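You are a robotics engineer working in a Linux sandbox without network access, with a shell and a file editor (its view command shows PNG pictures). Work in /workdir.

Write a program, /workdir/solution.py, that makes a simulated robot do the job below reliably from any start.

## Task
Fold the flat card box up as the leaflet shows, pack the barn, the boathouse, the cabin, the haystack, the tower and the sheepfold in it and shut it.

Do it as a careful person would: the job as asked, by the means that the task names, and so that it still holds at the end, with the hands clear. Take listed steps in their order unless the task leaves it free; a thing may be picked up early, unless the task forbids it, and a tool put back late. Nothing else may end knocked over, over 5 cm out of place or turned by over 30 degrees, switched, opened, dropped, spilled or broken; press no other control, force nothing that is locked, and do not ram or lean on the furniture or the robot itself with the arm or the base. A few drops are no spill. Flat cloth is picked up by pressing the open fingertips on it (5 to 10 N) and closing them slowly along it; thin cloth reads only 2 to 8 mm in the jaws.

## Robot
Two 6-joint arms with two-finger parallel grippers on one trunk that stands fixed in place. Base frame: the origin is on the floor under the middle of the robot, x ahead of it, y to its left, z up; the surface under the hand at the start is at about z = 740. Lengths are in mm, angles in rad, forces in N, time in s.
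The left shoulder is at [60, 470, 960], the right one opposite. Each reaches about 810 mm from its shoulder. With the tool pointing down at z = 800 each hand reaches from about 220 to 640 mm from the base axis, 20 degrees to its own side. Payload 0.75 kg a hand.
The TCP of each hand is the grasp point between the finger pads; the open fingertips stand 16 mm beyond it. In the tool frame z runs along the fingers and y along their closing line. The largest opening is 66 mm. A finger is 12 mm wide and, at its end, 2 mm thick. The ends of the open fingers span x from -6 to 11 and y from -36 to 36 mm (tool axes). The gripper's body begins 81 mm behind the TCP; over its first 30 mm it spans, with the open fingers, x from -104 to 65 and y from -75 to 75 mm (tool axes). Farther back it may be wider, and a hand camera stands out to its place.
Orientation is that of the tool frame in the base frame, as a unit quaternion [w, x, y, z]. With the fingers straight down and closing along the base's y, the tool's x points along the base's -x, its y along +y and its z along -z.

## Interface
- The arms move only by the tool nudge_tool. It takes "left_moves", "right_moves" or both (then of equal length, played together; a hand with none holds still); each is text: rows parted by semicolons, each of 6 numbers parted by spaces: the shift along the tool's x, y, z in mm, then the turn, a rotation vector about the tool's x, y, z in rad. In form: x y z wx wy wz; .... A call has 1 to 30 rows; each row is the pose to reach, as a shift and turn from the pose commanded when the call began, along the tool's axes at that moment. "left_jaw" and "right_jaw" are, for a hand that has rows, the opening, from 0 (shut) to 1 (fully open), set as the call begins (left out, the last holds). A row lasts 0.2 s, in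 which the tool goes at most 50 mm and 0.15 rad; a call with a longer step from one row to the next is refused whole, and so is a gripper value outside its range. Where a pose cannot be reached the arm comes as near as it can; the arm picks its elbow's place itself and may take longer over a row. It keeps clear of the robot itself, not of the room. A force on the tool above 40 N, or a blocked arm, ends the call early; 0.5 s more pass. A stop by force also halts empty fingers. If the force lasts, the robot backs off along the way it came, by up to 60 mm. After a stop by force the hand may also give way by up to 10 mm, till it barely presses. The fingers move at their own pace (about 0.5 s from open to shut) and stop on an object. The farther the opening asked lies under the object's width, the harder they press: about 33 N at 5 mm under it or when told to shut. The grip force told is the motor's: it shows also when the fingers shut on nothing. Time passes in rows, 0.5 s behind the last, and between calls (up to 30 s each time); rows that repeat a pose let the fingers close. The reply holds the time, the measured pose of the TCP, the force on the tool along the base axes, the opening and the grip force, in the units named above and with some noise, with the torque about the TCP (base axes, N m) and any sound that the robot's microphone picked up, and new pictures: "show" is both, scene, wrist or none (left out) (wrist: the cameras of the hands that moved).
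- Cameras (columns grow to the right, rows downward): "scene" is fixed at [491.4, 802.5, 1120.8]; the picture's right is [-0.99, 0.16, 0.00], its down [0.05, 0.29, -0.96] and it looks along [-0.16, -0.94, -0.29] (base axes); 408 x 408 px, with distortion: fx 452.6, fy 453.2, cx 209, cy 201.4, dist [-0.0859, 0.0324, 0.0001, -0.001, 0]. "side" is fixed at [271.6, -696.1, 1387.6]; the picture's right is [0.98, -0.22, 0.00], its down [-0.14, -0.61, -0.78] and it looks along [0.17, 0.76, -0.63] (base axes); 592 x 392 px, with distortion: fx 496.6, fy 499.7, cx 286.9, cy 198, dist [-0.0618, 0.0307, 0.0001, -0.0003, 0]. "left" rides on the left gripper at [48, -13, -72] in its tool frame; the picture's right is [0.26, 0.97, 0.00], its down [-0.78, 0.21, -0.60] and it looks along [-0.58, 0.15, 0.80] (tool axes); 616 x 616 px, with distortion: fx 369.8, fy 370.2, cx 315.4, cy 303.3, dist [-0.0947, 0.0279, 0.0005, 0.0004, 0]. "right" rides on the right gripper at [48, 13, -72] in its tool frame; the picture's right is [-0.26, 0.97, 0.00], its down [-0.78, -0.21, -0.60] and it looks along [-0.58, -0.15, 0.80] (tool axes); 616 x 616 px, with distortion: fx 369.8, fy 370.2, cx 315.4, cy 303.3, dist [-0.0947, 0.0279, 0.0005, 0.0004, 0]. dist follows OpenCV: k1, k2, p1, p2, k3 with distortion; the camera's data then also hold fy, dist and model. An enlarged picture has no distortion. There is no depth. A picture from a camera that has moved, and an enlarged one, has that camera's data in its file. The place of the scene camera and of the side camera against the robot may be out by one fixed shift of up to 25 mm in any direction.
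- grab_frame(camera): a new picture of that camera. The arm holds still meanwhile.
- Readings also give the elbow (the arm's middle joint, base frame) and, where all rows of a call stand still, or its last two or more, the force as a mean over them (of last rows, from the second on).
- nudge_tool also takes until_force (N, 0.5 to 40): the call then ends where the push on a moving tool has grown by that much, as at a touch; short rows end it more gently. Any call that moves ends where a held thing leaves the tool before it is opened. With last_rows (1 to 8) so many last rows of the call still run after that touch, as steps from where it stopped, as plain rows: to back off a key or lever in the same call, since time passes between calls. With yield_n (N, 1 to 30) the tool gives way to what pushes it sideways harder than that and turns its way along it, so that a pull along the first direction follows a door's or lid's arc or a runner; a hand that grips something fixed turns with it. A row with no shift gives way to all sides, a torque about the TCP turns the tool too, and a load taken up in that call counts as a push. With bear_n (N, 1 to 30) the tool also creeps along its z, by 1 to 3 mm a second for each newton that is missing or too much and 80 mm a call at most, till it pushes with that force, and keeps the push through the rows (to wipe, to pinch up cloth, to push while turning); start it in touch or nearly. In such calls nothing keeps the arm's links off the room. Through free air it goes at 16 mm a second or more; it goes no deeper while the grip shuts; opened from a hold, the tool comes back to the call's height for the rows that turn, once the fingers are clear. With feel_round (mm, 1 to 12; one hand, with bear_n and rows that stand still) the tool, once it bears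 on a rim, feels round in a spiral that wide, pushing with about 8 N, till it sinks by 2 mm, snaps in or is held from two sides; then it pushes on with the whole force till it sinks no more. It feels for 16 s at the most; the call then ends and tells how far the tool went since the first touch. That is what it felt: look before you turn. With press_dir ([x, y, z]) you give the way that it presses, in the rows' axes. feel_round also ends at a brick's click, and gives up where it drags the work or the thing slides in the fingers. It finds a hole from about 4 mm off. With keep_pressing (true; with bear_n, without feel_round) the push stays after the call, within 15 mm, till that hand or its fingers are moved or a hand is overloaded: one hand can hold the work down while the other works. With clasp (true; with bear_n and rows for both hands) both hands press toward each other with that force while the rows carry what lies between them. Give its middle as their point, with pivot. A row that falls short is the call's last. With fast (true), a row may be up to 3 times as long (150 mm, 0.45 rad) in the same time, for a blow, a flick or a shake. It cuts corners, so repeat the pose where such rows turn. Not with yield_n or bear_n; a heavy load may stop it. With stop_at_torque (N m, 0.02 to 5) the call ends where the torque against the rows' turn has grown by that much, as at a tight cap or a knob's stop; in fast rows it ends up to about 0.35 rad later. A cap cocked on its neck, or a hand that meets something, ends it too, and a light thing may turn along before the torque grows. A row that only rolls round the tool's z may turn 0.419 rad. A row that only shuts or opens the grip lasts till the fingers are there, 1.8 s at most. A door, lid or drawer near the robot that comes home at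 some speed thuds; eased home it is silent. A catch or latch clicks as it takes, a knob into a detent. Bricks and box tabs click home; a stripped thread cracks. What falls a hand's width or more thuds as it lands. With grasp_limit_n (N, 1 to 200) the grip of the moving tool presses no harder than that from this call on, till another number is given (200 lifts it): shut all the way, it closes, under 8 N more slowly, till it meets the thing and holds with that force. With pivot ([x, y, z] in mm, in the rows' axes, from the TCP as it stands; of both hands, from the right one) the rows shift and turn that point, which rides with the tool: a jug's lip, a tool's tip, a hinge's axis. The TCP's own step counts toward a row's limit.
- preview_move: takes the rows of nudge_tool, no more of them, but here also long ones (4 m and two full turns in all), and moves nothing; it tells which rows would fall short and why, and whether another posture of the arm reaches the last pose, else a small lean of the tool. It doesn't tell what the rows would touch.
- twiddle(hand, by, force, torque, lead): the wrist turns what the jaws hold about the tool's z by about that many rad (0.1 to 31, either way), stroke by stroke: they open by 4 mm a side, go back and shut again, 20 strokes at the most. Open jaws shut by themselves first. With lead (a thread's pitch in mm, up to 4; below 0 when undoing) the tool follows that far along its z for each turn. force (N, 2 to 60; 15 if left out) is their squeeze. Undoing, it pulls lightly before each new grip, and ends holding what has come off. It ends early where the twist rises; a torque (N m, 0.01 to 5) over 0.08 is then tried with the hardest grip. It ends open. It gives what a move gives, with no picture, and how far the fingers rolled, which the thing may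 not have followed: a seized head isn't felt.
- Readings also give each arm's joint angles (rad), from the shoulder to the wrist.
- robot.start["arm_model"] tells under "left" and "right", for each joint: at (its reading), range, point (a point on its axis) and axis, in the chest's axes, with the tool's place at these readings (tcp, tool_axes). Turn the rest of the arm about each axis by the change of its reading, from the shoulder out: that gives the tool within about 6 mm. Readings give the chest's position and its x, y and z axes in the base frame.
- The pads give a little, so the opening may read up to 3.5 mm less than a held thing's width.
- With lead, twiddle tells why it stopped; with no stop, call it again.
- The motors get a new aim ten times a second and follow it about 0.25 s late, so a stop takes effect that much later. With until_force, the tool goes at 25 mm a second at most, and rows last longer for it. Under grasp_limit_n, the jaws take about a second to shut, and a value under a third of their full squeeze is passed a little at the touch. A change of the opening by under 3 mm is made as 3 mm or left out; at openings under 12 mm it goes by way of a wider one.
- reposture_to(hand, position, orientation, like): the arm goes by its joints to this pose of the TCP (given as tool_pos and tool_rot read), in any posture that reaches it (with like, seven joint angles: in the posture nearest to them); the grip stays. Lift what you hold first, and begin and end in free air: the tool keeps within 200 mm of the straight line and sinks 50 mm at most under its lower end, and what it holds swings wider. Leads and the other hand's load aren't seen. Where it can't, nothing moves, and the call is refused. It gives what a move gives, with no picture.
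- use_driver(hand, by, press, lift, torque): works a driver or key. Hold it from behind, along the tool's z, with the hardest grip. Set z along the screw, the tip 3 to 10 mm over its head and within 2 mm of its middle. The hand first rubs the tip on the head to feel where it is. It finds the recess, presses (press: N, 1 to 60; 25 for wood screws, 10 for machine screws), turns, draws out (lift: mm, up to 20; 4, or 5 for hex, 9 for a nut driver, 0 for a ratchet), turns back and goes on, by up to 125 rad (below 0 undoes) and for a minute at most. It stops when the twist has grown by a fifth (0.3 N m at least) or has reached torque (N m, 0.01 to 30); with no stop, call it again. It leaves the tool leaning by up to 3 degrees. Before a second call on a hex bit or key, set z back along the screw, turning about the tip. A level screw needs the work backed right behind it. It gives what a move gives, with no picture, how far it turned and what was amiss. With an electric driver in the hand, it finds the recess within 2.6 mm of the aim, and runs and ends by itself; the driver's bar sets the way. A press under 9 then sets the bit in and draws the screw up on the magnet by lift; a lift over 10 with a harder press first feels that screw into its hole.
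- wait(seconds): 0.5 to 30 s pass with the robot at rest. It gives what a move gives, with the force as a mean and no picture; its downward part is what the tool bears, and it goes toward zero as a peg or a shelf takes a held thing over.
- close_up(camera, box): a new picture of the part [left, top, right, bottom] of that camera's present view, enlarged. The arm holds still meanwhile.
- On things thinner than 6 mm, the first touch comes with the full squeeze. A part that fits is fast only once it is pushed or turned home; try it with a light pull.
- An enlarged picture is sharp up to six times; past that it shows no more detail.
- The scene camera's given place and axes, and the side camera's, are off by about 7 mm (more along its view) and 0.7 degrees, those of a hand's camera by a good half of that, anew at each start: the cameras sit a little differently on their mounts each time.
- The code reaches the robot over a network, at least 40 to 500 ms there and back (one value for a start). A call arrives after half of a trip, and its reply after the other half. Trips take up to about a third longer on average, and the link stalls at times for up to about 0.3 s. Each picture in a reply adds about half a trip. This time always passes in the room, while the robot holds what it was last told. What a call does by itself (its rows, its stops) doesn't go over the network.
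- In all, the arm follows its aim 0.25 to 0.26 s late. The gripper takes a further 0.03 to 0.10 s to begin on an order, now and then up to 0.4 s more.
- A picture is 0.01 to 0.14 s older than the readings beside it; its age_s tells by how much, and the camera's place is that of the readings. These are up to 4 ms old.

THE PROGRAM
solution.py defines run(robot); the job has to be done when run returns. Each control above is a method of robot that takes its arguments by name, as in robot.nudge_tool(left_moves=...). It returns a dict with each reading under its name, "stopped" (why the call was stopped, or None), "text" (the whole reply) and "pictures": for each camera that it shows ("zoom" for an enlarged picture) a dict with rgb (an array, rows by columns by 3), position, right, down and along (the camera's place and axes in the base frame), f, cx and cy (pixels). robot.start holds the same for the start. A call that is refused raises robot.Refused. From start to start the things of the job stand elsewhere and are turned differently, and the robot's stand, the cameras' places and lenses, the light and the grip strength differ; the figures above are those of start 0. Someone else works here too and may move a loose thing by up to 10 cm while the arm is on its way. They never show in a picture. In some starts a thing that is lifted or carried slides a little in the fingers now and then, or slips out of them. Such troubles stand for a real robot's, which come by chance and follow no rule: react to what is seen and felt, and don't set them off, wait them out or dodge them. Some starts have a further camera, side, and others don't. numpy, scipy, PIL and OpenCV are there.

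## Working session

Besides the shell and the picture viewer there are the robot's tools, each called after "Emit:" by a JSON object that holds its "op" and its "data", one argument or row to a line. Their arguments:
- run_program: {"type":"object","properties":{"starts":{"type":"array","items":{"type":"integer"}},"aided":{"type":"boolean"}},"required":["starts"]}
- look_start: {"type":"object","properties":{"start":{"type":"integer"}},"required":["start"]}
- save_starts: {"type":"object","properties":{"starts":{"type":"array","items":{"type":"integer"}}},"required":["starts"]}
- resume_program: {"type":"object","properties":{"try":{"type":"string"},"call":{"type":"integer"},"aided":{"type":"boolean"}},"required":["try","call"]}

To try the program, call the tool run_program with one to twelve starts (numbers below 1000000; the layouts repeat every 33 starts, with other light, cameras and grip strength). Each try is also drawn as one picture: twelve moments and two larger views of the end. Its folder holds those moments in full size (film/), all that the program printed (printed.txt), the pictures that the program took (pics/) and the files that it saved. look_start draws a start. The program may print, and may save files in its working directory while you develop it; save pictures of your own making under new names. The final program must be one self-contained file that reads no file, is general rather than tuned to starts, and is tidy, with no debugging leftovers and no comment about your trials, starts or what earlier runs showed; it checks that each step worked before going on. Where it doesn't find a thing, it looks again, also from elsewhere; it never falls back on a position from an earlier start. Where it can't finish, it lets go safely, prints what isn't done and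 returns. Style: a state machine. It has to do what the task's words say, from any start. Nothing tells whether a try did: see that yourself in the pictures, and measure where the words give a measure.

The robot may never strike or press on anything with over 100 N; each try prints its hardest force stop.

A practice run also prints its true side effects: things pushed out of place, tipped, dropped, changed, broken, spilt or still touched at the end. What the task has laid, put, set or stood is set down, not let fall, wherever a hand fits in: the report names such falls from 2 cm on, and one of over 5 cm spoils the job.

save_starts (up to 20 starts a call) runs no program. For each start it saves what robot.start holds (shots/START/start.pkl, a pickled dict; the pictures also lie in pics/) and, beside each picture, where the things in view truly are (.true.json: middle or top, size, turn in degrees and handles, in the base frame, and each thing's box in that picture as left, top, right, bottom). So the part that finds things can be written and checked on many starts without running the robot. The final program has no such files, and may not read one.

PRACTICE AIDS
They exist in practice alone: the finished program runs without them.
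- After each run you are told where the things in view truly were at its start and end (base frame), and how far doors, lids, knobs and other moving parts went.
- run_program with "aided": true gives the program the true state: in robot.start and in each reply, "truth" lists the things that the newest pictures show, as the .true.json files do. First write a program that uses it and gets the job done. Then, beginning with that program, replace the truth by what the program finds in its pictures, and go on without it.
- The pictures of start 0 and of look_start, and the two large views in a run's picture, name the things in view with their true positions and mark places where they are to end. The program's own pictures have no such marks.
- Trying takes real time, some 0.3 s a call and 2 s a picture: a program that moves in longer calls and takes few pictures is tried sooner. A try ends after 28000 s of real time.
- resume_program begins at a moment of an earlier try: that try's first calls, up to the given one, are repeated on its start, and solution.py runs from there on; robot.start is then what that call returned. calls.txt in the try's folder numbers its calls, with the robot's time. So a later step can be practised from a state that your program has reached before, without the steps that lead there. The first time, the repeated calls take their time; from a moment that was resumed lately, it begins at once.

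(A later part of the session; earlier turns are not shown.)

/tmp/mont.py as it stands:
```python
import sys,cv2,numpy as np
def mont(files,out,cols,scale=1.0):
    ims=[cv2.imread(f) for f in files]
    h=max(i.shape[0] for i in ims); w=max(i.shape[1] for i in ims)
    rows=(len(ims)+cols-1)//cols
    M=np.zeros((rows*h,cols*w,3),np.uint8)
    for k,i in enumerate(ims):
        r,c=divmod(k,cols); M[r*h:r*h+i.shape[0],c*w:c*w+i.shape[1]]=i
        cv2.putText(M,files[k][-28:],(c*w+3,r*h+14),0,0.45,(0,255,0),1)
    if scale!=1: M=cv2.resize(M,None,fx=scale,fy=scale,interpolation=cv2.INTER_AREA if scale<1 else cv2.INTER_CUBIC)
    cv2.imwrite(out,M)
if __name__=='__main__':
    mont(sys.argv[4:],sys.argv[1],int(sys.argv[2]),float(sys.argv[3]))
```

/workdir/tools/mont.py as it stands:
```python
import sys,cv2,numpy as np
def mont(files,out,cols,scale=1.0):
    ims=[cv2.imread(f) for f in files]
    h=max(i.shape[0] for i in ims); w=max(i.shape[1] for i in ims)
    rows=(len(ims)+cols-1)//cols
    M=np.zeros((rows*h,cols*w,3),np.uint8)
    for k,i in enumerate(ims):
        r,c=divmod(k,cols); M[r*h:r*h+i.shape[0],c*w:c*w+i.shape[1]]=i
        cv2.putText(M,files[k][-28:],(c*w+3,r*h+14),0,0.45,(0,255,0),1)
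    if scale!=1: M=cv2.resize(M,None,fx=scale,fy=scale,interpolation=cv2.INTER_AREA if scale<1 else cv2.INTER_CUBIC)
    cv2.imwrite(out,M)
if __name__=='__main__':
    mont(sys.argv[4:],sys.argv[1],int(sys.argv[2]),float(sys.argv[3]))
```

Emit:
{"op": "run_program", "data": {
  "starts": [11,9,22,15,19,0],
  "aided": true
}}

```text
start 11: the program ran to its end; ended at 613 s after 231 calls; force stops 0; side effects: post box front is still touched; post box inner is still touched; picture: runs/056_start11/film.png
truly, at the start (base frame, mm): flat card box middle [415.0, -219.0, 741.0], turned 26.0 degrees; barn middle [478.0, 9.0, 752.0], turned -23.0 degrees; flat card box inside top [415.0, -218.0, 743.0], turned 26.0 degrees; boathouse middle [559.0, 49.0, 752.0], turned -120.0 degrees; cabin middle [443.0, 104.0, 751.0], turned -34.0 degrees; haystack middle [571.0, -49.0, 752.0], turned 80.0 degrees; tower middle [612.0, -276.0, 751.0], turned -8.0 degrees; sheepfold middle [614.0, -109.0, 748.0], turned -81.0 degrees; flat card box left back ear middle [276.0, -176.0, 741.0], turned to 0.0 degrees (shut 90.0, open 0.0); flat card box back wall middle [370.0, -129.0, 741.0], turned to -0.0 degrees (shut 90.0, open 0.0); flat card box lid flap middle [287.0, 39.0, 741.0], turned to 0.0 degrees (shut 90.0, open 0.0); flat card box left side middle [320.0, -267.0, 741.0], turned to -0.0 degrees (shut 90.0, open 0.0); flat card box left lid wing middle [241.0, -82.0, 741.0], turned to 0.0 degrees (shut 90.0, open 0.0); flat card box lid middle [328.0, -43.0, 741.0], turned to 0.0 degrees (shut 90.0, open 0.0); flat card box right lid wing middle [412.0, 3.0, 741.0], turned to 0.0 degrees (shut 90.0, open 0.0); flat card box right back ear middle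 [466.0, -82.0, 741.0], turned to 0.0 degrees (shut 90.0, open 0.0)
truly, at the end (base frame, mm): flat card box middle [378.0, -71.0, 742.0], turned 0.0 degrees; barn middle [545.0, 21.0, 752.0], turned -17.0 degrees; flat card box inside top [378.0, -70.0, 743.0], turned 0.0 degrees; boathouse middle [559.0, 49.0, 752.0], turned -119.0 degrees; cabin middle [509.0, 92.0, 751.0], turned -21.0 degrees; haystack middle [571.0, -49.0, 752.0], turned 80.0 degrees; tower middle [612.0, -276.0, 751.0], turned -8.0 degrees; sheepfold middle [614.0, -109.0, 748.0], turned -81.0 degrees; flat card box front wall middle [377.0, -148.0, 766.0], turned to 89.8 degrees (shut 90.0, open 0.0); flat card box inner wall middle [377.0, -142.0, 766.0], turned to 86.8 degrees (shut 90.0, open 0.0); flat card box wall top middle [377.0, -145.0, 790.0], turned to 93.8 degrees (shut 90.0, open 0.0); flat card box right front ear middle [430.0, -145.0, 766.0], turned to 89.6 degrees (shut 90.0, open 0.0); flat card box left front ear middle [325.0, -144.0, 766.0], turned to 89.6 degrees (shut 90.0, open 0.0); flat card box right side middle [460.0, -72.0, 766.0], turned to 89.6 degrees (shut 90.0, open 0.0); flat card box left side middle [297.0, -71.0, 766.0], turned to 90.1 degrees (shut 90.0, open 0.0); flat card box right back ear middle [433.0, -5.0, 766.0], turned to 102.6 degrees (shut 90.0, open 0.0)
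truly, parts that move: flat card box left back ear turns from 90 (shut) to 0 (open) degrees: 0 at the start, -77.1 to 159.7 on the way, 94.5 at the end; flat card box back wall turns from 90 (shut) to 0 (open) degrees: -0 at the start, -1 to 1.6 on the way, -0 at the end; flat card box lid flap turns from 90 (shut) to 0 (open) degrees: 0 at the start, 0 to 0 on the way, 0 at the end; flat card box left side turns from 90 (shut) to 0 (open) degrees: -0 at the start, -0 to 160.4 on the way, 90.1 at the end; flat card box left lid wing turns from 90 (shut) to 0 (open) degrees: 0 at the start, 0 to 0.1 on the way, 0.1 at the end; flat card box lid turns from 90 (shut) to 0 (open) degrees: 0 at the start, 0 to 0.1 on the way, 0.1 at the end; flat card box right lid wing turns from 90 (shut) to 0 (open) degrees: 0 at the start, 0 to 0.1 on the way, 0.1 at the end; flat card box right back ear turns from 90 (shut) to 0 (open) degrees: 0 at the start, -77.8 to 172 on the way, 102.6 at the end

start 9: the program ran to its end; ended at 559 s after 231 calls; force stops 3, the hardest at 48 N; side effects: none; picture: runs/056_start9/film.png
truly, at the start (base frame, mm): flat card box middle [298.0, -15.0, 741.0], turned 39.0 degrees; barn middle [470.0, 194.0, 752.0], turned 65.0 degrees; flat card box inside top [297.0, -14.0, 743.0], turned 39.0 degrees; boathouse middle [546.0, 135.0, 752.0], turned 49.0 degrees; cabin middle [580.0, 222.0, 751.0], turned -22.0 degrees; haystack middle [574.0, 61.0, 752.0], turned -37.0 degrees; tower middle [460.0, 75.0, 751.0], turned -107.0 degrees; sheepfold middle [523.0, -94.0, 748.0], turned 98.0 degrees; flat card box left side middle [216.0, -82.0, 741.0], turned to 0.0 degrees (shut 90.0, open 0.0); flat card box front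 wall middle [362.0, -93.0, 741.0], turned to -0.0 degrees (shut 90.0, open 0.0); flat card box left front ear middle [281.0, -161.0, 741.0], turned to -0.0 degrees (shut 90.0, open 0.0); flat card box wall top middle [380.0, -115.0, 741.0], turned to -0.0 degrees (shut 90.0, open 0.0); flat card box inner wall middle [397.0, -136.0, 741.0], turned to -0.0 degrees (shut 90.0, open 0.0); flat card box back wall middle [234.0, 63.0, 741.0], turned to -0.0 degrees (shut 90.0, open 0.0); flat card box left back ear middle [152.0, -4.0, 741.0], turned to 0.0 degrees (shut 90.0, open 0.0); flat card box right side middle [380.0, 52.0, 741.0], turned to -0.0 degrees (shut 90.0, open 0.0)
truly, at the end (base frame, mm): flat card box middle [382.0, -29.0, 742.0], turned 2.0 degrees; barn middle [508.0, 200.0, 752.0], turned 94.0 degrees; flat card box inside top [382.0, -28.0, 743.0], turned 2.0 degrees; boathouse middle [546.0, 135.0, 752.0], turned 49.0 degrees; cabin middle [580.0, 222.0, 751.0], turned -22.0 degrees; haystack middle [574.0, 61.0, 752.0], turned -37.0 degrees; tower middle [526.0, 86.0, 751.0], turned -86.0 degrees; sheepfold middle [544.0, -101.0, 748.0], turned 89.0 degrees; flat card box left front ear middle [332.0, -106.0, 767.0], turned to 87.2 degrees (shut 90.0, open 0.0); flat card box right front ear middle [438.0, -103.0, 767.0], turned to 86.3 degrees (shut 90.0, open 0.0); flat card box wall top middle [386.0, -158.0, 742.0], turned to 0.7 degrees (shut 90.0, open 0.0); flat card box front wall middle [385.0, -131.0, 742.0], turned to 0.2 degrees (shut 90.0, open 0.0); flat card box left back ear middle [280.0, 62.0, 766.0], turned to -39.2 degrees (shut 90.0, open 0.0); flat card box inner wall middle [387.0, -186.0, 742.0], turned to 0.5 degrees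 (shut 90.0, open 0.0); flat card box left side middle [300.0, -32.0, 766.0], turned to 88.8 degrees (shut 90.0, open 0.0); flat card box back wall middle [379.0, 72.0, 742.0], turned to 0.0 degrees (shut 90.0, open 0.0)
truly, parts that move: flat card box left side turns from 90 (shut) to 0 (open) degrees: 0 at the start, 0 to 158.7 on the way, 88.8 at the end; flat card box front wall turns from 90 (shut) to 0 (open) degrees: -0 at the start, -0.8 to 0.4 on the way, 0.2 at the end; flat card box left front ear turns from 90 (shut) to 0 (open) degrees: -0 at the start, -71.7 to 148.4 on the way, 87.2 at the end; flat card box wall top turns from 90 (shut) to 0 (open) degrees: -0 at the start, -0 to 0.8 on the way, 0.7 at the end; flat card box inner wall turns from 90 (shut) to 0 (open) degrees: -0 at the start, -0 to 0.5 on the way, 0.5 at the end; flat card box back wall turns from 90 (shut) to 0 (open) degrees: -0 at the start, -1 to 0.2 on the way, 0 at the end; flat card box left back ear turns from 90 (shut) to 0 (open) degrees: 0 at the start, -71.7 to 0 on the way, -39.2 at the end; flat card box right side turns from 90 (shut) to 0 (open) degrees: -0 at the start, -0 to 160.9 on the way, 87.9 at the end

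start 22: the program ran to its end; ended at 125 s after 46 calls; force stops 0; side effects: post box is still touched; picture: runs/056_start22/film.png
truly, at the start (base frame, mm): flat card box middle [297.0, 130.0, 741.0], turned -21.0 degrees; barn middle [516.0, 185.0, 752.0], turned 75.0 degrees; flat card box inside top [298.0, 132.0, 743.0], turned -21.0 degrees; boathouse middle [483.0, -44.0, 752.0], turned 34.0 degrees; cabin middle [587.0, -135.0, 751.0], turned -50.0 degrees; haystack middle [587.0, 309.0, 752.0], turned -116.0 degrees; tower middle [545.0, -211.0, 751.0], turned 129.0 degrees; sheepfold middle [514.0, 36.0, 748.0], turned 126.0 degrees; flat card box right lid wing middle [458.0, 283.0, 741.0], turned to 0.0 degrees (shut 90.0, open 0.0); flat card box lid middle [368.0, 314.0, 741.0], turned to -0.0 degrees (shut 90.0, open 0.0); flat card box lid flap middle [400.0, 400.0, 741.0], turned to -0.0 degrees (shut 90.0, open 0.0); flat card box right back ear middle [432.0, 186.0, 741.0], turned to 0.0 degrees (shut 90.0, open 0.0); flat card box back wall middle [333.0, 225.0, 741.0], turned to -0.0 degrees (shut 90.0, open 0.0); flat card box left lid wing middle [279.0, 351.0, 741.0], turned to 0.0 degrees (shut 90.0, open 0.0); flat card box right front ear middle [360.0, -4.0, 741.0], turned to -0.0 degrees (shut 90.0, open 0.0); flat card box left back ear middle [234.0, 262.0, 741.0], turned to 0.0 degrees (shut 90.0, open 0.0)
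truly, at the end (base frame, mm): flat card box middle [397.0, -22.0, 741.0], turned -3.0 degrees; barn middle [537.0, 177.0, 752.0], turned 87.0 degrees; flat card box inside top [397.0, -21.0, 743.0], turned -3.0 degrees; boathouse middle [537.0, -51.0, 752.0], turned 87.0 degrees; cabin middle [587.0, -135.0, 751.0], turned -50.0 degrees; haystack middle [587.0, 309.0, 752.0], turned -116.0 degrees; tower middle [545.0, -211.0, 751.0], turned 129.0 degrees; sheepfold middle [550.0, 26.0, 748.0], turned 126.0 degrees; flat card box left side middle [291.0, -17.0, 742.0], turned to 0.0 degrees (shut 90.0, open 0.0); flat card box left front ear middle [286.0, -119.0, 742.0], turned to 0.0 degrees (shut 90.0, open 0.0); flat card box right side middle [503.0, -28.0, 742.0], turned to 0.0 degrees (shut 90.0, open 0.0); flat card box front wall middle [392.0, -124.0, 742.0], turned to 0.0 degrees (shut 90.0, open 0.0); flat card box wall top middle [391.0, -151.0, 742.0], turned to 0.0 degrees (shut 90.0, open 0.0); flat card box back wall middle [402.0, 79.0, 741.0], turned to 0.0 degrees (shut 90.0, open 0.0); flat card box right front ear middle [498.0, -130.0, 742.0], turned to 0.0 degrees (shut 90.0, open 0.0); flat card box right back ear middle [508.0, 73.0, 742.0], turned to 0.0 degrees (shut 90.0, open 0.0)
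truly, parts that move: flat card box right lid wing turns from 90 (shut) to 0 (open) degrees: 0 at the start, 0 to 0.1 on the way, 0.1 at the end; flat card box lid turns from 90 (shut) to 0 (open) degrees: -0 at the start, -0 to -0 on the way, 0 at the end; flat card box lid flap turns from 90 (shut) to 0 (open) degrees: -0 at the start, -0 to -0 on the way, 0 at the end; flat card box right back ear turns from 90 (shut) to 0 (open) degrees: 0 at the start, 0 to 0 on the way, 0 at the end; flat card box back wall turns from 90 (shut) to 0 (open) degrees: -0 at the start, -0 to -0 on the way, 0 at the end; flat card box left lid wing turns from 90 (shut) to 0 (open) degrees: 0 at the start, 0 to 0.1 on the way, 0.1 at the end; flat card box right front ear turns from 90 (shut) to 0 (open) degrees: -0 at the start, -0 to -0 on the way, 0 at the end; flat card box left back ear turns from 90 (shut) to 0 (open) degrees: 0 at the start, 0 to 0 on the way, 0 at the end

start 15: the program ran to its end; ended at 566 s after 221 calls; force stops 8, the hardest at 58 N; side effects: none; picture: runs/056_start15/film.png
truly, at the start (base frame, mm): flat card box middle [325.0, -50.0, 741.0], turned -18.0 degrees; barn middle [559.0, 76.0, 752.0], turned 92.0 degrees; flat card box inside top [326.0, -48.0, 743.0], turned -18.0 degrees; boathouse middle [533.0, -132.0, 752.0], turned -86.0 degrees; cabin middle [543.0, 172.0, 751.0], turned 159.0 degrees; haystack middle [490.0, -193.0, 752.0], turned -154.0 degrees; tower middle [548.0, -14.0, 751.0], turned 27.0 degrees; sheepfold middle [492.0, -69.0, 748.0], turned -54.0 degrees; flat card box right front ear middle [394.0, -180.0, 741.0], turned to -0.0 degrees (shut 90.0, open 0.0); flat card box wall top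 middle [285.0, -172.0, 741.0], turned to -0.0 degrees (shut 90.0, open 0.0); flat card box front wall middle [293.0, -146.0, 741.0], turned to -0.0 degrees (shut 90.0, open 0.0); flat card box inner wall middle [276.0, -198.0, 741.0], turned to 0.0 degrees (shut 90.0, open 0.0); flat card box right side middle [426.0, -83.0, 741.0], turned to -0.0 degrees (shut 90.0, open 0.0); flat card box left back ear middle [257.0, 79.0, 741.0], turned to 0.0 degrees (shut 90.0, open 0.0); flat card box back wall middle [357.0, 46.0, 741.0], turned to -0.0 degrees (shut 90.0, open 0.0); flat card box left side middle [225.0, -16.0, 741.0], turned to -0.0 degrees (shut 90.0, open 0.0)
truly, at the end (base frame, mm): flat card box middle [365.0, -49.0, 742.0], turned 0.0 degrees; barn middle [559.0, 76.0, 752.0], turned 92.0 degrees; flat card box inside top [365.0, -48.0, 743.0], turned 0.0 degrees; boathouse middle [533.0, -132.0, 752.0], turned -86.0 degrees; cabin middle [543.0, 172.0, 751.0], turned 159.0 degrees; haystack middle [495.0, -197.0, 752.0], turned -157.0 degrees; tower middle [548.0, -14.0, 751.0], turned 27.0 degrees; sheepfold middle [522.0, -72.0, 748.0], turned -85.0 degrees; flat card box left front ear middle [313.0, -124.0, 767.0], turned to 87.1 degrees (shut 90.0, open 0.0); flat card box right front ear middle [420.0, -124.0, 768.0], turned to 86.7 degrees (shut 90.0, open 0.0); flat card box wall top middle [366.0, -179.0, 742.0], turned to 0.4 degrees (shut 90.0, open 0.0); flat card box front wall middle [366.0, -151.0, 742.0], turned to 0.0 degrees (shut 90.0, open 0.0); flat card box inner wall middle [366.0, -206.0, 742.0], turned to 0.1 degrees (shut 90.0, open 0.0); flat card box left back ear middle [265.0, 44.0, 766.0], turned to -40.3 degrees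 (shut 90.0, open 0.0); flat card box left side middle [283.0, -50.0, 766.0], turned to 88.7 degrees (shut 90.0, open 0.0); flat card box back wall middle [365.0, 52.0, 742.0], turned to 0.0 degrees (shut 90.0, open 0.0)
truly, parts that move: flat card box right front ear turns from 90 (shut) to 0 (open) degrees: -0 at the start, -78.6 to 147.7 on the way, 86.7 at the end; flat card box wall top turns from 90 (shut) to 0 (open) degrees: -0 at the start, -0 to 0.5 on the way, 0.4 at the end; flat card box front wall turns from 90 (shut) to 0 (open) degrees: -0 at the start, -0.6 to 0.1 on the way, 0 at the end; flat card box inner wall turns from 90 (shut) to 0 (open) degrees: 0 at the start, 0 to 0.1 on the way, 0.1 at the end; flat card box right side turns from 90 (shut) to 0 (open) degrees: -0 at the start, -0 to 160.9 on the way, 85.6 at the end; flat card box left back ear turns from 90 (shut) to 0 (open) degrees: 0 at the start, -73.5 to 0 on the way, -40.3 at the end; flat card box back wall turns from 90 (shut) to 0 (open) degrees: -0 at the start, -0.2 to 0.1 on the way, 0 at the end; flat card box left side turns from 90 (shut) to 0 (open) degrees: -0 at the start, -0 to 159.3 on the way, 88.7 at the end

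start 19: the program ran to its end; ended at 792 s after 303 calls; force stops 0; side effects: none; picture: runs/056_start19/film.png
truly, at the start (base frame, mm): flat card box middle [369.0, -51.0, 741.0], turned 2.0 degrees; barn middle [539.0, -30.0, 752.0], turned 32.0 degrees; flat card box inside top [369.0, -49.0, 743.0], turned 2.0 degrees; boathouse middle [575.0, 189.0, 752.0], turned -65.0 degrees; cabin middle [493.0, -312.0, 751.0], turned 58.0 degrees; haystack middle [578.0, 82.0, 752.0], turned -3.0 degrees; tower middle [577.0, -117.0, 751.0], turned 35.0 degrees; sheepfold middle [568.0, 28.0, 748.0], turned -149.0 degrees; flat card box wall top middle [373.0, -180.0, 741.0], turned to -0.0 degrees (shut 90.0, open 0.0); flat card box front wall middle [372.0, -152.0, 741.0], turned to -0.0 degrees (shut 90.0, open 0.0); flat card box inner wall middle [373.0, -208.0, 741.0], turned to 0.0 degrees (shut 90.0, open 0.0); flat card box right front ear middle [478.0, -150.0, 741.0], turned to -0.0 degrees (shut 90.0, open 0.0); flat card box left front ear middle [266.0, -156.0, 741.0], turned to -0.0 degrees (shut 90.0, open 0.0); flat card box lid middle [363.0, 146.0, 741.0], turned to 0.0 degrees (shut 90.0, open 0.0); flat card box left lid wing middle [267.0, 147.0, 741.0], turned to 0.0 degrees (shut 90.0, open 0.0); flat card box back wall middle [366.0, 50.0, 741.0], turned to -0.0 degrees (shut 90.0, open 0.0)
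truly, at the end (base frame, mm): flat card box middle [380.0, -69.0, 741.0], turned 0.0 degrees; barn middle [541.0, -30.0, 752.0], turned 31.0 degrees; flat card box inside top [380.0, -68.0, 743.0], turned 0.0 degrees; boathouse middle [575.0, 189.0, 752.0], turned -65.0 degrees; cabin middle [493.0, -312.0, 751.0], turned 58.0 degrees; haystack middle [578.0, 82.0, 752.0], turned -3.0 degrees; tower middle [577.0, -117.0, 751.0], turned 35.0 degrees; sheepfold middle [568.0, 28.0, 748.0], turned -149.0 degrees; flat card box lid flap middle [380.0, -3.0, 937.0], turned to -1.9 degrees (shut 90.0, open 0.0); flat card box lid middle [380.0, 20.0, 848.0], turned to 54.6 degrees (shut 90.0, open 0.0); flat card box left lid wing middle [304.0, 1.0, 847.0], turned to 90.8 degrees (shut 90.0, open 0.0); flat card box right lid wing middle [456.0, 1.0, 847.0], turned to 94.6 degrees (shut 90.0, open 0.0); flat card box wall top middle [380.0, -143.0, 790.0], turned to 92.4 degrees (shut 90.0, open 0.0); flat card box front wall middle [380.0, -146.0, 766.0], turned to 89.4 degrees (shut 90.0, open 0.0); flat card box left front ear middle [328.0, -143.0, 766.0], turned to 89.6 degrees (shut 90.0, open 0.0); flat card box inner wall middle [380.0, -139.0, 766.0], turned to 86.7 degrees (shut 90.0, open 0.0)
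truly, parts that move: flat card box wall top turns from 90 (shut) to 0 (open) degrees: -0 at the start, -0 to 98.3 on the way, 92.4 at the end; flat card box front wall turns from 90 (shut) to 0 (open) degrees: -0 at the start, -0.7 to 90.5 on the way, 89.4 at the end; flat card box inner wall turns from 90 (shut) to 0 (open) degrees: 0 at the start, 0 to 109.6 on the way, 86.7 at the end; flat card box right front ear turns from 90 (shut) to 0 (open) degrees: -0 at the start, -78.3 to 146.3 on the way, 89.6 at the end; flat card box left front ear turns from 90 (shut) to 0 (open) degrees: -0 at the start, -76.4 to 145.6 on the way, 89.6 at the end; flat card box lid turns from 90 (shut) to 0 (open) degrees: 0 at the start, -3.9 to 92.5 on the way, 54.6 at the end; flat card box left lid wing turns from 90 (shut) to 0 (open) degrees: 0 at the start, -0.4 to 158.4 on the way, 90.8 at the end; flat card box back wall turns from 90 (shut) to 0 (open) degrees: -0 at the start, -0.7 to 90.6 on the way, 85.2 at the end

start 0: the program ran to its end; ended at 684 s after 292 calls; force stops 27, the hardest at 53 N; side effects: none; picture: runs/056_start0/film.png
truly, at the start (base frame, mm): flat card box middle [306.0, -4.0, 741.0], turned 26.0 degrees; barn middle [461.0, 165.0, 752.0], turned 174.0 degrees; flat card box inside top [305.0, -3.0, 743.0], turned 26.0 degrees; boathouse middle [525.0, -130.0, 752.0], turned 114.0 degrees; cabin middle [565.0, 200.0, 751.0], turned 87.0 degrees; haystack middle [512.0, 82.0, 752.0], turned 174.0 degrees; tower middle [565.0, -45.0, 751.0], turned 71.0 degrees; sheepfold middle [441.0, -287.0, 748.0], turned 175.0 degrees; flat card box back wall middle [261.0, 87.0, 741.0], turned to -0.0 degrees (shut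 90.0, open 0.0); flat card box wall top middle [363.0, -120.0, 741.0], turned to -0.0 degrees (shut 90.0, open 0.0); flat card box inner wall middle [375.0, -144.0, 741.0], turned to -0.0 degrees (shut 90.0, open 0.0); flat card box front wall middle [351.0, -95.0, 741.0], turned to -0.0 degrees (shut 90.0, open 0.0); flat card box left front ear middle [256.0, -143.0, 741.0], turned to -0.0 degrees (shut 90.0, open 0.0); flat card box lid middle [218.0, 173.0, 741.0], turned to -0.0 degrees (shut 90.0, open 0.0); flat card box right back ear middle [356.0, 133.0, 741.0], turned to 0.0 degrees (shut 90.0, open 0.0); flat card box right lid wing middle [302.0, 218.0, 741.0], turned to 0.0 degrees (shut 90.0, open 0.0)
truly, at the end (base frame, mm): flat card box middle [401.0, -31.0, 742.0], turned 9.0 degrees; barn middle [515.0, 142.0, 752.0], turned 155.0 degrees; flat card box inside top [400.0, -30.0, 743.0], turned 9.0 degrees; boathouse middle [538.0, -136.0, 752.0], turned 109.0 degrees; cabin middle [565.0, 200.0, 751.0], turned 87.0 degrees; haystack middle [526.0, 82.0, 752.0], turned -178.0 degrees; tower middle [565.0, -45.0, 751.0], turned 71.0 degrees; sheepfold middle [441.0, -287.0, 748.0], turned 175.0 degrees; flat card box inner wall middle [414.0, -118.0, 792.0], turned to 54.4 degrees (shut 90.0, open 0.0); flat card box wall top middle [417.0, -141.0, 779.0], turned to 57.1 degrees (shut 90.0, open 0.0); flat card box left front ear middle [360.0, -112.0, 766.0], turned to 87.8 degrees (shut 90.0, open 0.0); flat card box front wall middle [415.0, -124.0, 759.0], turned to 44.4 degrees (shut 90.0, open 0.0); flat card box right front ear middle [463.0, -97.0, 765.0], turned to 87.8 degrees (shut 90.0, open 0.0); flat card box left back ear middle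 [289.0, 48.0, 766.0], turned to -38.8 degrees (shut 90.0, open 0.0); flat card box left side middle [321.0, -43.0, 766.0], turned to 91.0 degrees (shut 90.0, open 0.0); flat card box back wall middle [386.0, 69.0, 742.0], turned to -0.0 degrees (shut 90.0, open 0.0)
truly, parts that move: flat card box back wall turns from 90 (shut) to 0 (open) degrees: -0 at the start, -1 to 4 on the way, -0 at the end; flat card box wall top turns from 90 (shut) to 0 (open) degrees: -0 at the start, -0 to 98.4 on the way, 57.1 at the end; flat card box inner wall turns from 90 (shut) to 0 (open) degrees: -0 at the start, -0 to 93.8 on the way, 54.4 at the end; flat card box front wall turns from 90 (shut) to 0 (open) degrees: -0 at the start, -0.2 to 90.6 on the way, 44.4 at the end; flat card box left front ear turns from 90 (shut) to 0 (open) degrees: -0 at the start, -71.7 to 146.1 on the way, 87.8 at the end; flat card box lid turns from 90 (shut) to 0 (open) degrees: -0 at the start, -0 to 0.1 on the way, 0 at the end; flat card box right back ear turns from 90 (shut) to 0 (open) degrees: 0 at the start, -78.9 to 0 on the way, -44.2 at the end; flat card box right lid wing turns from 90 (shut) to 0 (open) degrees: 0 at the start, 0 to 0.1 on the way, 0.1 at the end
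```

```bash
cd /workdir; for s in 11 9 22 15 19 0; do echo "== $s"; cut -c1-170 runs/056_start$s/o.txt | awk '/STOP/{n++; if(n>4) next} {print}' | paste -sd' ' | sed -e 's/  */ /g' -e 's/ \([a-z_]*[0-9] c[0-9]* t[0-9]*\)/\n\1/g' | cut -c1-420; done
```

```text
== 11
survey1 c0 t0 box [ 415.5 -216.1 26.8] [0. 0. 0.]
lay_out1 c7 t18 box [390. -70. 0.]
measure1 c14 t46 box [410.5 -88. 11.1] [0. 0. 0.]
left_side1 c30 t89 q 0.85 n 599 0.2s box [393.9 -67. 4. ] [ 0.4 -0.1 -0.1]
left_side2 c40 t116 q 0.86 n 772 2.0s box [394.4 -65.7 5. ] [-0.1 0.3 -0.1] LS 94= LFE -43= LBE -41/-43
right_side1 c65 t178 q 0.86 n 825 0.2s box [344. -64.7 3. ] [-0.4 -0.7 -0. ] LS 94= LFE -43= LBE -41/-43
right_side2 c74 t201 q 0.87 n 837 2.3s box [342.5 -63.4 1.7] [-1. -0.4 0.7] RS 95= LS 94= RFE -44= LFE -43= RBE -43 LBE -41/-43
front_ears1 c101 t266 q 0.88 n 819 0.2s box [373.4 -63.3 0.2] [-0. -0.4 0.2] RS 95= LS 94= RFE -44= LFE -43= RBE -43 LBE -41/-43
front_ears2 c110 t288 q 0.83 n 830 1.4s box [374. -64.3 0.4] [-0.4 -0.3 0.3] RS 86 LS 94= RFE 88/86 LFE -44= RBE -43 LBE -41=
front_ears3 c126 t333 q 0.78 n 826 1.4s box [374.7 -64.9 0.7] [0.2 0.1 0.6] RS 86= LS 89= RFE 87= LFE 87= RBE -43 LBE -43=
front_ears4 c142 t379 box [374.7 -64.9 0.7] [0.2 0.1 0.6] RS 86= LS 89= RFE 87= LFE 87= RBE -43 LBE -43=
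front_wall1 c142 t379 q 0.79 n 853 2.2s box [376.7 -63.9 1.1] [0.2 0.1 0. ] RS 87 LS 90= RFE 82/86 LFE 85= RBE -44 LBE -42= FW 35/50 WT 54/30 IW 2=
roll_over1 c162 t427 c179 heard: click, click q 0.82 n 925 0.2s box [375.9 -66.2 1. ] [-0.6 -0.2 -0.1] RS 91= LS 91= RFE 82/90 LFE 96/90 RBE -43 LBE -42= FW 90= WT 92= IW 90/86
back_ears1 c187 t484 q 0.81 n 849 1.5s box [376.8 -67.4 1. ] [ 1.4 -0.4 0.9] RS 91= LS 90= RFE 82/90 LFE 99/90 RBE 77/91 LBE -42 FW 90= WT 93= IW 90/87
back_ears2 c201 t521 q 0.81 n 861 1.4s box [377.2 -68.1 -0.2] [-0.3 -0.1 0.8] RS 90= LS 90= RFE 82/90 LFE 99/90 RBE 116/103 LBE -42 FW 91= WT 93= IW 90/87
back_ears3 c211 t552 q 0.80 n 867 1.5s box [377.4 -68.4 0.1] [ 0.9 -0.4 1. ] RS 90= LS 90= RFE 82/90 LFE 101/90 RBE 116/103 LBE 4 FW 91= WT 94= IW 90/87
back_ears4 c221 t582 q 0.80 n 852 1.5s box [376.7 -68.8 0.1] [ 0.2 -0.8 -0. ] RS 90= LS 90= RFE 82/90 LFE 94/90 RBE 116/103 LBE 5 FW 91= WT 94= IW 90/87 GIVE UP back_ears end c231 t612 cpu 23
== 9
survey1 c0 t0 box [297. -18.7 38.6] [0. 0. 0.]
lay_out1 c7 t17 box [390. -20. 0.]
measure1 c13 t38 box [385.8 -21.4 8.9] [0. 0. 0.]
left_side1 c29 t78 q 0.82 n 588 0.2s box [389.6 -19.3 5.2] [-0.2 0.1 -0.8]
left_side2 c39 t104 q 0.83 n 600 0.2s box [390.6 -20.3 3.2] [-0.2 -0.9 -0.8]
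left_side3 c48 t123 q 0.87 n 764 2.0s box [393.5 -22.9 3.9] [-0.2 -0.5 -0. ] LS 94= LFE -40= LBE -38/-39
right_side1 c74 t182 q 0.90 n 797 0.2s box [344. -23.1 1.7] [ 0.2 0.3 -0.3] LS 93= LFE -39= LBE -38/-39
right_side2 c83 t204 q 0.90 n 884 2.3s box [349.7 -25.8 1.4] [-0.1 -0.4 -0.5] RS 95 LS 93= RFE -44 LFE -39= RBE -44 LBE -38=
front_ears1 c110 t265 q 0.89 n 807 0.2s box [374.5 -26.5 0.7] [-0.2 -0.1 -0.2] RS 95 LS 93 RFE -44= LFE -39= RBE -43 LBE -38/-39
front_ears2 c119 t286 q 0.87 n 804 1.5s box [375.7 -28. 0.7] [-0.1 -0.5 -0.3] RS 88 LS 93= RFE 87= LFE -40= RBE -44 LBE -38/-39
front_ears3 c135 t329 q 0.80 n 828 1.4s box [377.4 -29.4 0.6] [-0.4 0. -0.3] RS 88 LS 90= RFE 87= LFE 88= RBE -44 LBE -38=
front_ears4 c151 t373 box [377.4 -29.4 0.6] [-0.4 0. -0.3] RS 88 LS 90= RFE 87= LFE 88= RBE -44 LBE -38=
front_wall1 c151 t373 q 0.81 n 851 2.1s box [384. -30.5 1.3] [ 0.2 -1.1 -0.6] RS 88 LS 90= RFE 86= LFE 88= RBE -43 LBE -38= FW 0= WT 0= IW 1=
front_wall2 c171 t419 STOP c177 stopped in row 4 (right hand): the force on the tool passed its limit move 356 960 q 0.79 n 816 2.1s box [383.7 -31.9 1.5] [-0.1 -0.5 -0.4] RS 88 LS 89= RFE 87= LFE 88= RBE -44 LBE -38= FW -1= WT 10/1 IW -9/0
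front_wall3 c191 t466 STOP c197 stopped in row 3 (right hand): the force on the tool passed its limit move 356 960 q 0.81 n 822 1.9s box [382.5 -32.4 1.5] [-0.2 -0.9 -0.4] RS 88 LS 90= RFE 87= LFE 88= RBE -43 LBE -38= FW 0= WT 9/1 IW -9/0
front_wall4 c211 t512 STOP c217 stopped in row 3 (right hand): the force on the tool passed its limit move 356 960 q 0.80 n 822 2.0s box [381.8 -33.3 1.4] [ 0. -0.9 -0.5] RS 88 LS 90= RFE 87= LFE 88= RBE -43 LBE -38= FW -0= WT 9/1 IW -8/0 GIVE UP front_wall end c231 t559 cpu 23
== 22
survey1 c0 t0 box [286.9 132.4 -20.6] [0. 0. 0.]
lay_out1 c7 t17 box [390. -20. 0.]
measure1 c13 t40 box [378.6 -13.4 -4.8] [0. 0. 0.]
left_side1 c29 t82 q 0.81 n 623 0.2s box [386.2 -18.4 -2.9] [ 0.6 -0.1 -0.1]
left_side2 c39 t108 ^^^^^ File "solution.py", line 877, in fold_side rig.move("right", at(54 * out - 5 * Z), step=3, rest=1, frozen=True) ~~~~~~~~^^^^^^^^^^^^^^^^^^^^^^^^^^^^^^^^^^^^^^^^^^^^^^^^^^^^^^^^^^^^ File "solution.py", line 356, in move stopped = self.move_both({hand: ways}, {} if jaw is None else {hand: jaw}, **options) File "solution.py", line 337, in move_both commands = {hand: self.arms[hand].commands(goa
== 15
survey1 c0 t0 box [329.7 -53.7 -18.4] [0. 0. 0.]
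lay_out1 c7 t17 box [390. -53.7 0. ]
measure1 c13 t38 box [372.1 -49.2 -9.3] [0. 0. 0.]
left_side1 c29 t80 q 0.89 n 596 0.2s box [381.6 -48.6 -3.6] [ 0.5 0.5 -0.2]
left_side2 c39 t107 q 0.90 n 743 2.1s box [381.4 -51. -3.1] [0.4 0.1 0.2] LS 93= LFE -41= LBE -38/-40
right_side1 c64 t169 q 0.91 n 725 0.2s box [337.4 -50.2 -1.1] [-0.7 0. 0.2] LS 93= LFE -41= LBE -39=
right_side2 c73 t191 q 0.92 n 825 2.1s box [338.2 -50.8 -1.8] [0.1 0.4 0.5] RS 95 LS 93= RFE -45= LFE -41= RBE -44 LBE -39=
front_ears1 c100 t256 q 0.92 n 787 0.2s box [372.3 -51.6 -0.3] [0.2 0.6 0. ] RS 95 LS 93= RFE -45= LFE -41= RBE -44 LBE -39/-40
front_ears2 c109 t278 q 0.90 n 775 1.3s box [372.7 -52.8 -0.1] [0.6 0.4 0.2] RS 86 LS 93= RFE 87= LFE -41= RBE -44 LBE -39/-40
front_ears3 c125 t323 q 0.86 n 773 1.5s box [372.2 -54.1 -0.1] [0.1 0.1 0.2] RS 86 LS 90= RFE 87= LFE 87= RBE -44 LBE -39=
front_ears4 c141 t369 box [372.2 -54.1 -0.1] [0.1 0.1 0.2] RS 86 LS 90= RFE 87= LFE 87= RBE -44 LBE -39=
front_wall1 c141 t369 STOP c145 stopped in row 2 (right hand): the force on the tool passed its limit move 356 958 STOP c147 stopped in row 4 (right hand): the force on the tool passed its limit move 356 960 q 0.84 n 773 2.0s box [372. -54.5 0.1] [-0.1 0.6 0.5] RS 86 LS 89= RFE 87= LFE 87= RBE -44 LBE -39= FW -0= WT 5/0 IW -4/0
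front_wall2 c161 t417 STOP c165 stopped in row 2 (right hand): the force on the tool passed its limit move 356 958 STOP c167 stopped in row 3 (right hand): the force on the tool passed its limit move 356 960 q 0.87 n 741 1.9s box [369.3 -54.1 -0.3] [0.2 0.1 0. ] RS 86 LS 90= RFE 87= LFE 88= RBE -44 LBE -39= FW 0= WT 10/0 IW -10/0
front_wall3 c181 t466 q 0.84 n 763 1.9s box [368.8 -52.9 -0.3] [0.7 0.3 0.1] RS 86 LS 89= RFE 87= LFE 87= RBE -44 LBE -39= FW -0= WT 9/0 IW -9/0
front_wall4 c201 t516 q 0.84 n 786 2.0s box [368.3 -53.9 0.1] [0.2 0.3 0.4] RS 86 LS 89= RFE 87= LFE 87= RBE -44 LBE -39= FW -1= WT 9/0 IW -8/0 GIVE UP front_wall end c221 t565 cpu 23
== 19
survey1 c0 t0 box [367.6 -52.2 1. ] [0. 0. 0.]
lay_out1 c6 t13 box [390. -52.2 0. ]
measure1 c11 t28 box [386.4 -54.7 1.1] [0. 0. 0.]
left_side1 c27 t73 q 0.89 n 805 2.1s box [387.2 -56.7 1.8] [-0.1 0.1 0.7] LS 94= LFE -43= LBE -41=
right_side1 c53 t145 q 0.90 n 851 0.2s box [344.3 -56.4 1.3] [-0. 0.3 0.2] LS 94= LFE -43= LBE -41/-42
right_side2 c62 t169 q 0.90 n 892 2.1s box [344.8 -58.9 0.2] [-0.5 0.9 0.2] RS 96 LS 94= RFE -44= LFE -43= RBE -44 LBE -41=
front_ears1 c89 t238 q 0.90 n 868 0.2s box [374.7 -58. 0.6] [0.4 0.8 0.5] RS 95 LS 94= RFE -44= LFE -43= RBE -44 LBE -41=
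front_ears2 c98 t261 q 0.88 n 842 1.4s box [375.7 -59.3 0.5] [0.3 0.5 0.5] RS 87 LS 94= RFE 87= LFE -43= RBE -43 LBE -41/-42
front_ears3 c114 t309 q 0.85 n 866 1.5s box [376.7 -60.7 0.6] [0.4 0. 0.5] RS 87 LS 90= RFE 87= LFE 86= RBE -43 LBE -41=
front_ears4 c130 t357 box [376.7 -60.7 0.6] [0.4 0. 0.5] RS 87 LS 90= RFE 87= LFE 86= RBE -43 LBE -41=
front_wall1 c130 t357 q 0.82 n 937 1.8s box [378. -59.6 0.7] [-0.4 0.1 0.7] RS 87 LS 89= RFE 85= LFE 85= RBE -44 LBE -42= FW 37/50 WT 53/30 IW 1=
roll_over1 c150 t408 STOP c160 stopped in row 3 (right hand): the held thing left the tool; the comma move 356 980 STOP c163 stopped in row 4 (right hand): the held thing left the tool; the comma move 356 982 c175 heard: click, click q 0.86 n 973 0.2s box [378.3 -61.7 0.8] [-0.1 1.1 0.7] RS 90 LS 91= RFE 82/90 LFE 84/90 RBE -44 LBE -43= FW 90= WT 91/93 IW 90/86
back_ears1 c179 t475 q 0.87 n 913 1.5s box [378.5 -63. 0.8] [ 0.1 -0.2 0.8] RS 91= LS 90= RFE 82/90 LFE 82/90 RBE 90= LBE -42 FW 91= WT 93= IW 90/87
back_ears2 c193 t514 q 0.85 n 932 1.5s box [378.5 -63.1 0.8] [0.2 0.7 0.7] RS 91= LS 90= RFE 82/90 LFE 83/90 RBE 90= LBE 92 FW 91= WT 95= IW 90/87
back_ears3 c203 t546 box [378.5 -63.1 0.8] [0.2 0.7 0.7] RS 91= LS 90= RFE 82/90 LFE 83/90 RBE 90= LBE 92 FW 91= WT 95= IW 90/87
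back_wall1 c203 t546 q 0.79 n 920 0.8s box [378.2 -65.4 0.6] [-0.1 0.4 0.5] RS 91= LS 90= RFE 81/90 LFE 83/90 RBE 75/91 LBE 93 FW 91= WT 95= IW 90/87 BW 40 lid 2
wings1 c216 t583 STOP c229 stopped in row 3 (left hand): the held thing left the tool; the comman move 356 1089 q 0.78 n 977 1.1s box [376.7 -64.1 1.5] [ 0.4 -0.4 0.5] RS 91= LS 90= RFE 81/90 LFE 82/90 RBE 74/91 LBE 93 FW 91= WT 96/94 IW 90/87 BW 41 lid 1 RW 95
wings2 c238 t639 STOP c250 stopped in row 4 (left hand): the held thing left the tool; the comman move 356 1089 q 0.83 n 1161 1.4s box [381. -64.2 -0.7] [0.6 0.5 0.3] RS 91= LS 89= RFE 81/90 LFE 83/90 RBE 76 LBE 93 FW 91= WT 96/94 IW 90/87 BW 41 lid 2 RW 96 LW 91= F 0/-3
wings3 c262 t699 box [381. -64.2 -0.7] [0.6 0.5 0.3] RS 91= LS 89= RFE 81/90 LFE 83/90 RBE 76 LBE 93 FW 91= WT 96/94 IW 90/87 BW 41 lid 2 RW 96 LW 91= F 0/-3
flap1 c262 t699 q 0.83 n 1231 1.0s q 0.80 n 1194 0.3s box [380.1 -63.3 -0.5] [-0.2 1.4 0.5] RS 90= LS 91= RFE 82/90 LFE 83/90 RBE 90 LBE 92 FW 90= WT 95/92 IW 94/87 BW 40 lid 1= RW 96= LW 91= F 45=
pack1 c281 t737 box [380.1 -63.3 -0.5] [-0.2 1.4 0.5] RS 90= LS 91= RFE 82/90 LFE 83/90 RBE 90 LBE 92 FW 90= WT 95/92 IW 94/87 BW 40 lid 1= RW 96= LW 91= F 45=
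shut1 c281 t737 q 0.56 n 764 1.5s box [377.8 -71.6 -0.6] [-0.5 0.1 0.3] RS 89 LS 92 RFE 83 LFE 85/90 RBE 81 LBE 80 FW 89= WT 91= IW 97/87 BW 87 lid 40/55 RW 92/95 LW 91= F 85/-2 end c303 t792 cpu 27
== 0
survey1 c0 t0 box [306.9 -5.7 26.8] [0. 0. 0.]
lay_out1 c7 t17 box [390. -20. 0.]
measure1 c13 t39 box [381.1 -23.6 6.6] [0. 0. 0.]
left_side1 c29 t80 q 0.79 n 618 0.2s box [385.9 -24. 2.2] [-0.2 -0.4 -0.4]
left_side2 c39 t106 q 0.83 n 818 1.8s box [388. -27.8 2.9] [-0.1 -0.3 -0.7] LS 93= LFE -39= LBE -38=
right_side1 c64 t166 q 0.85 n 847 0.2s box [342.9 -28.4 1.8] [-0.2 -0.8 -0.8] LS 93= LFE -39= LBE -38=
right_side2 c73 t188 q 0.87 n 914 2.2s box [347.4 -33.9 2. ] [ 0.3 -1.3 -0.6] RS 95 LS 93= RFE -45= LFE -40= RBE -45 LBE -38=
front_ears1 c100 t251 q 0.86 n 885 0.2s box [374.6 -33.5 1.3] [-0.5 -0.9 -0.3] RS 95 LS 92= RFE -45= LFE -39= RBE -44 LBE -38=
front_ears2 c109 t273 q 0.83 n 854 1.4s box [376. -35.5 1.3] [-0. -0.9 -0.3] RS 86 LS 93= RFE 87/85 LFE -39= RBE -44 LBE -38=
front_ears3 c125 t316 q 0.77 n 874 1.6s box [376.4 -36.8 1.3] [-0.6 -0.2 -0.3] RS 86 LS 89= RFE 87/85 LFE 86= RBE -44 LBE -38=
front_ears4 c141 t361 box [376.4 -36.8 1.3] [-0.6 -0.2 -0.3] RS 86 LS 89= RFE 87/85 LFE 86= RBE -44 LBE -38=
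front_wall1 c141 t361 q 0.78 n 987 2.2s box [378.1 -37.4 1.8] [ 0. 0.1 -0.8] RS 87 LS 89= RFE 84= LFE 85= RBE -45 LBE -38= FW 36/50 WT 50/30 IW 5/2
roll_over1 c161 t408 STOP c171 stopped in row 5 (right hand): the held thing left the tool; the comma move 356 980 STOP c174 stopped in row 3 (right hand): the held thing left the tool; the comma move 356 982 q 0.60 n 916 0.7s box [379.2 -39.2 2. ] [ 0.1 -0.6 -0.6] RS 91 LS 90= RFE 90/88 LFE 90/88 RBE -44 LBE -38= FW 102/49 WT 81/57 IW 81/54
roll_over2 c190 t469 STOP c199 stopped in row 2 (right hand): the force on the tool passed its limit move 356 980 STOP c201 stopped in row 9 (right hand): the force on the tool passed its limit move 356 980 q 0.57 n 917 0.7s box [385. -37.2 3.8] [-0.1 0.4 0.1] RS 91 LS 90= RFE 93/88 LFE 90/88 RBE -44 LBE -38= FW 96/45 WT 68/57 IW 83/54
roll_over3 c224 t539 q 0.58 n 944 0.6s box [392.4 -34.6 6.3] [ 0.4 -0. -0.3] RS 91 LS 90= RFE 90/88 LFE 90/88 RBE -44 LBE -39= FW 100/47 WT 72/57 IW 83/54
roll_over4 c258 t611 q 0.60 n 934 0.6s box [400.2 -31.8 8.8] [ 0.2 -0.2 -0.8] RS 92 LS 90= RFE 92/88 LFE 90/88 RBE -44 LBE -38= FW 95/44 WT 72/57 IW 90/54 GIVE UP roll_over end c292 t684 cpu 20
```

```bash
cd /workdir; sed -n '877p;956,962p;978,983p' solution.py | cut -c1-140; tail -5 runs/056_start22/o.txt | cut -c1-200; ls runs/056_start9 runs/056_start9/film | head -40; sed -n '152,160p;173,179p' runs/056_start9/calls.txt | cut -c1-200
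```

```text
            rig.move("right", at(54 * out - 5 * Z), step=3, rest=1, frozen=True)
    rig.move_both({"left": [side_at(60), side_at(24)], "right": [at(-200, 50, 35), at(-200, 12, 45)]})
    rig.move("left", side_at(24), jaw=0, rest=2)
    rig.move("right", at(-198, 5, 45), step=4)
    rig.move("left", side_at(50), step=8)
    rig.move("right", at(-166, 5, 45), step=8)
    rig.move("left", side_at(27), step=6)
    rig.move("left", side_at(27), side_at(27), side_at(27), side_at(80), jaw=30)
                                                           (-33, 63, 8), (-31, 52, 0), (-31, 36, 0))], step=6)
    for y, z, width in ((-83, 30, 46), (-79, 24, 37), (-78.5, 11, 32)):
        rig.move("right", near_finger(y, z, 0, width), jaw=width, step=3, rest=2)
    for width in (24, 16, 0):
        rig.move("right", near_finger(-78, 11, 0, max(width, 9)), jaw=width, step=3, rest=3)
    for grip in (12, 6, 3):
  File "solution.py", line 232, in commands
    raise Trouble(f"the {self.name} arm cannot reach")
<run_path>.Trouble: the right arm cannot reach

end c46 t125 cpu 5
runs/056_start9:
calls.txt
film
film.png
looks.pkl
marks.pkl
o.txt
pics
printed.txt
solution.py

runs/056_start9/film:
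00_0s.png
01_31s.png
02_59s.png
03_93s.png
04_117s.png
05_151s.png
06_193s.png
07_244s.png
08_304s.png
09_380s.png
10_473s.png
11_559s.png
152 377.9 s nudge_tool
153 379.7 s nudge_tool
154 381.1 s nudge_tool
155 382.2 s nudge_tool
156 383.6 s nudge_tool
157 385.2 s nudge_tool
158 386.6 s nudge_tool
159 388.8 s nudge_tool
160 390.5 s nudge_tool
173 426.3 s nudge_tool
174 427.6 s nudge_tool
175 428.6 s nudge_tool
176 430.0 s nudge_tool
177 431.2 s nudge_tool
178 432.7 s nudge_tool
179 434.9 s nudge_tool
```

```bash
cd /workdir; grep -n "def front_up" -A42 dev/ops.py | cut -c1-200
```

```text
109:def front_up(b,Z):
110-    sd=-1; X=-10; RL=tool(lean(0,-15),(0,1,0))
111-    t=lambda y,z,l,w=66:b.at(frame(lean(0,l),x=(-1,0,0)),[X,y,z],sd,w)
112-    up(b,'left',75); b.m('left',b.at(RL,[-81.5,-10,80]),b.at(RL,[-81.5,-10,24]),jaw=30); b.m('left',b.at(RL,[-81.5,-10,24]),jaw=0,hold=2); pr('pinch',b.wid('left'))
113-    b.ts['right']=sd; b.m('right',t(-200,60,30),t(-200,12,45),jaw=66); b.m('right',t(-198,5,45),step=4)
114-    b.m('left',b.at(RL,[-80,-10,50]),step=8); b.look(Z,tag='lift',upd=False)
115-    b.m('right',t(-166,5,45),step=8); b.m('left',b.at(RL,[-81.5,-10,27]),step=6); b.m('left',b.at(RL,[-81.5,-10,27]),jaw=30,hold=1); b.look(Z,tag='under',upd=False)
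116-    b.m('left',b.at(RL,[-81.5,0,75])); hold(b,'left',(0,60),RH,(0,-3,-20)); b.look(Z,tag='held')
117-    arc=lambda a,r,l:t(-76.5-r*np.cos(np.radians(a))-1.5*np.sin(np.radians(a)),1.5+r*np.sin(np.radians(a)),l)
118-    b.m('right',arc(15,90,45),arc(30,88,40),arc(45,85,35),arc(60,80,30),step=7); b.look(Z,tag='60')
119-    b.m('right',arc(75,75,25),arc(90,72,20),step=7); b.look(Z,tag='90'); b.mark('90')
120-    wt=lambda a,r:(t(-78+r*np.sin(np.radians(a)),50.6+r*np.cos(np.radians(a))+1.5*np.sin(np.radians(a)),20),8*np.array([0,np.cos(np.radians(a)),-np.sin(np.radians(a))]))
121-    b.m('right',*[wt(a,22) for a in(0,15,30,45,60)],step=4); b.call('wait',seconds=3); b.look(Z,tag='wt')
122-    b.m('right',t(-80,70,20),t(-130,60,25),t(-170,75,30),step=10); b.look(Z,tag='rel'); b.mark('fw')
123-def back_ear(b,sx,Z,a1=157):
124-    R=tool(lean(0,-25),(0,1,0)); b.ts['left']=0
125-    def P(a,z=30):
126-        a=np.radians(a); d=np.array([-np.sin(a),np.cos(a)]); m=np.array([np.cos(a),np.sin(a)]); c=np.array([-10.6*np.clip(3*m[0],-1,1),8.25-11.75*np.clip(3*m[1],-1,1)])
127-        p=np.array([81.5,73.4])+42*d+1.5*m-c; return b.at(R,[sx*p[0],p[1],z])
128-    b.m('left',P(-62,70),P(-62),jaw=0); b.m('left',*[(P(a),3*np.array([-sx*np.cos(np.radians(a)),-np.sin(np.radians(a)),0])) for a in np.linspace(-50,a1,22)],step=9); b.call('wait',seconds=6); b.l
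129-    b.m('left',*[P(a) for a in np.linspace(a1-10,70,7)],P(70,70),step=10); b.look(Z,tag='rel')
130-def lidf(E,x,s,n):
131-    E=np.radians(E); return np.array([x,76.5,1.5])+(s+49.2)*np.array([0,np.cos(E),np.sin(E)])+n*np.array([0,-np.sin(E),np.cos(E)])
132-def back_up(b,Z):
133-    R=frame(lean(0,-45),x=(-1,0,0)); sd=int(np.sign(R[1,1])); b.ts['left']=sd; t=lambda y,z,l=45:b.at(frame(lean(0,-l),x=(-1,0,0)),[0,y,z],sd,66)
134-    b.m('left',t(230,70),t(326,40),t(326,8),jaw=66)
135-    P=b.at(frame([0,0,-1],x=(-1,0,0)),[0,-73.5,15]); c=np.array([0,-78,0]); G=T(Rx(7),c-Rx(7)@c)
136-    b.m('right',(G@P,[0,0,-5]),step=3,ang=0.03); b.look(Z,tag='pitch',upd=False)
137-    b.m('left',t(288,8),step=10); b.m('right',(P,[0,0,-15]),step=3,ang=0.04); b.look(Z,tag='under',upd=False)
138-    b.m('left',*[t(*lidf(E,0,166,-1.5)[1:]) for E in np.arange(10,101,10)],step=14); b.call('wait',seconds=4); b.look(Z,tag='up')
139-    b.m('left',*[t(*lidf(E,0,166,-1.5)[1:]) for E in np.arange(90,39,-10)],t(*lidf(40,0,200,-1.5)[1:]),step=16); b.look(Z,tag='rel')
140-def lidax(E): E=np.radians(E); return np.array([1.,0,0]),np.array([0,np.cos(E),np.sin(E)]),np.array([0,-np.sin(E),np.cos(E)])
141-def cs(a): return np.cos(np.radians(a)),np.sin(np.radians(a))
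142-def wing(b,sx,Z,E0=43,flip=-1,flip2=1,wend=20,first=True):
143-    b.ts['left']=0
144-    def P(be,s=103,E=E0,r=33):
145-        ex,es,en=lidax(E); c,n=cs(be); return b.at(frame(-es,x=flip*(sx*c*ex+n*en)),lidf(E,sx*(77+r*c),s,r*n))
146-    if first:
147-        b.m('left',P(0,205),P(0),jaw=60); b.m('left',P(0),jaw=0,hold=2)
148-        b.m('left',*[P(a) for a in np.linspace(0,108,15)[1:]],ang=0.14); b.call('wait',seconds=2); b.look(Z,tag='roll')
149-        b.m('left',*[P(a) for a in np.linspace(108,62,7)[1:]],ang=0.14); b.m('left',P(62),P(62,205),jaw=30); b.look(Z,tag='rel')
150-    def Q(xB,w,rho,E=70,s=103):
151-        ex,es,en=lidax(E); c,n=cs(rho); tau=rho*(0.25 if flip2>0 else 0.38); ct,st=cs(tau)
```

```bash
cd /workdir; python3 tools/mont.py v/a.png 2 1.0 runs/056_start9/film/09_380s.png runs/056_start15/film/09*.png; python3 -c "
from PIL import Image; print(Image.open('v/a.png').size)"
```

```text
(1280, 400)
```

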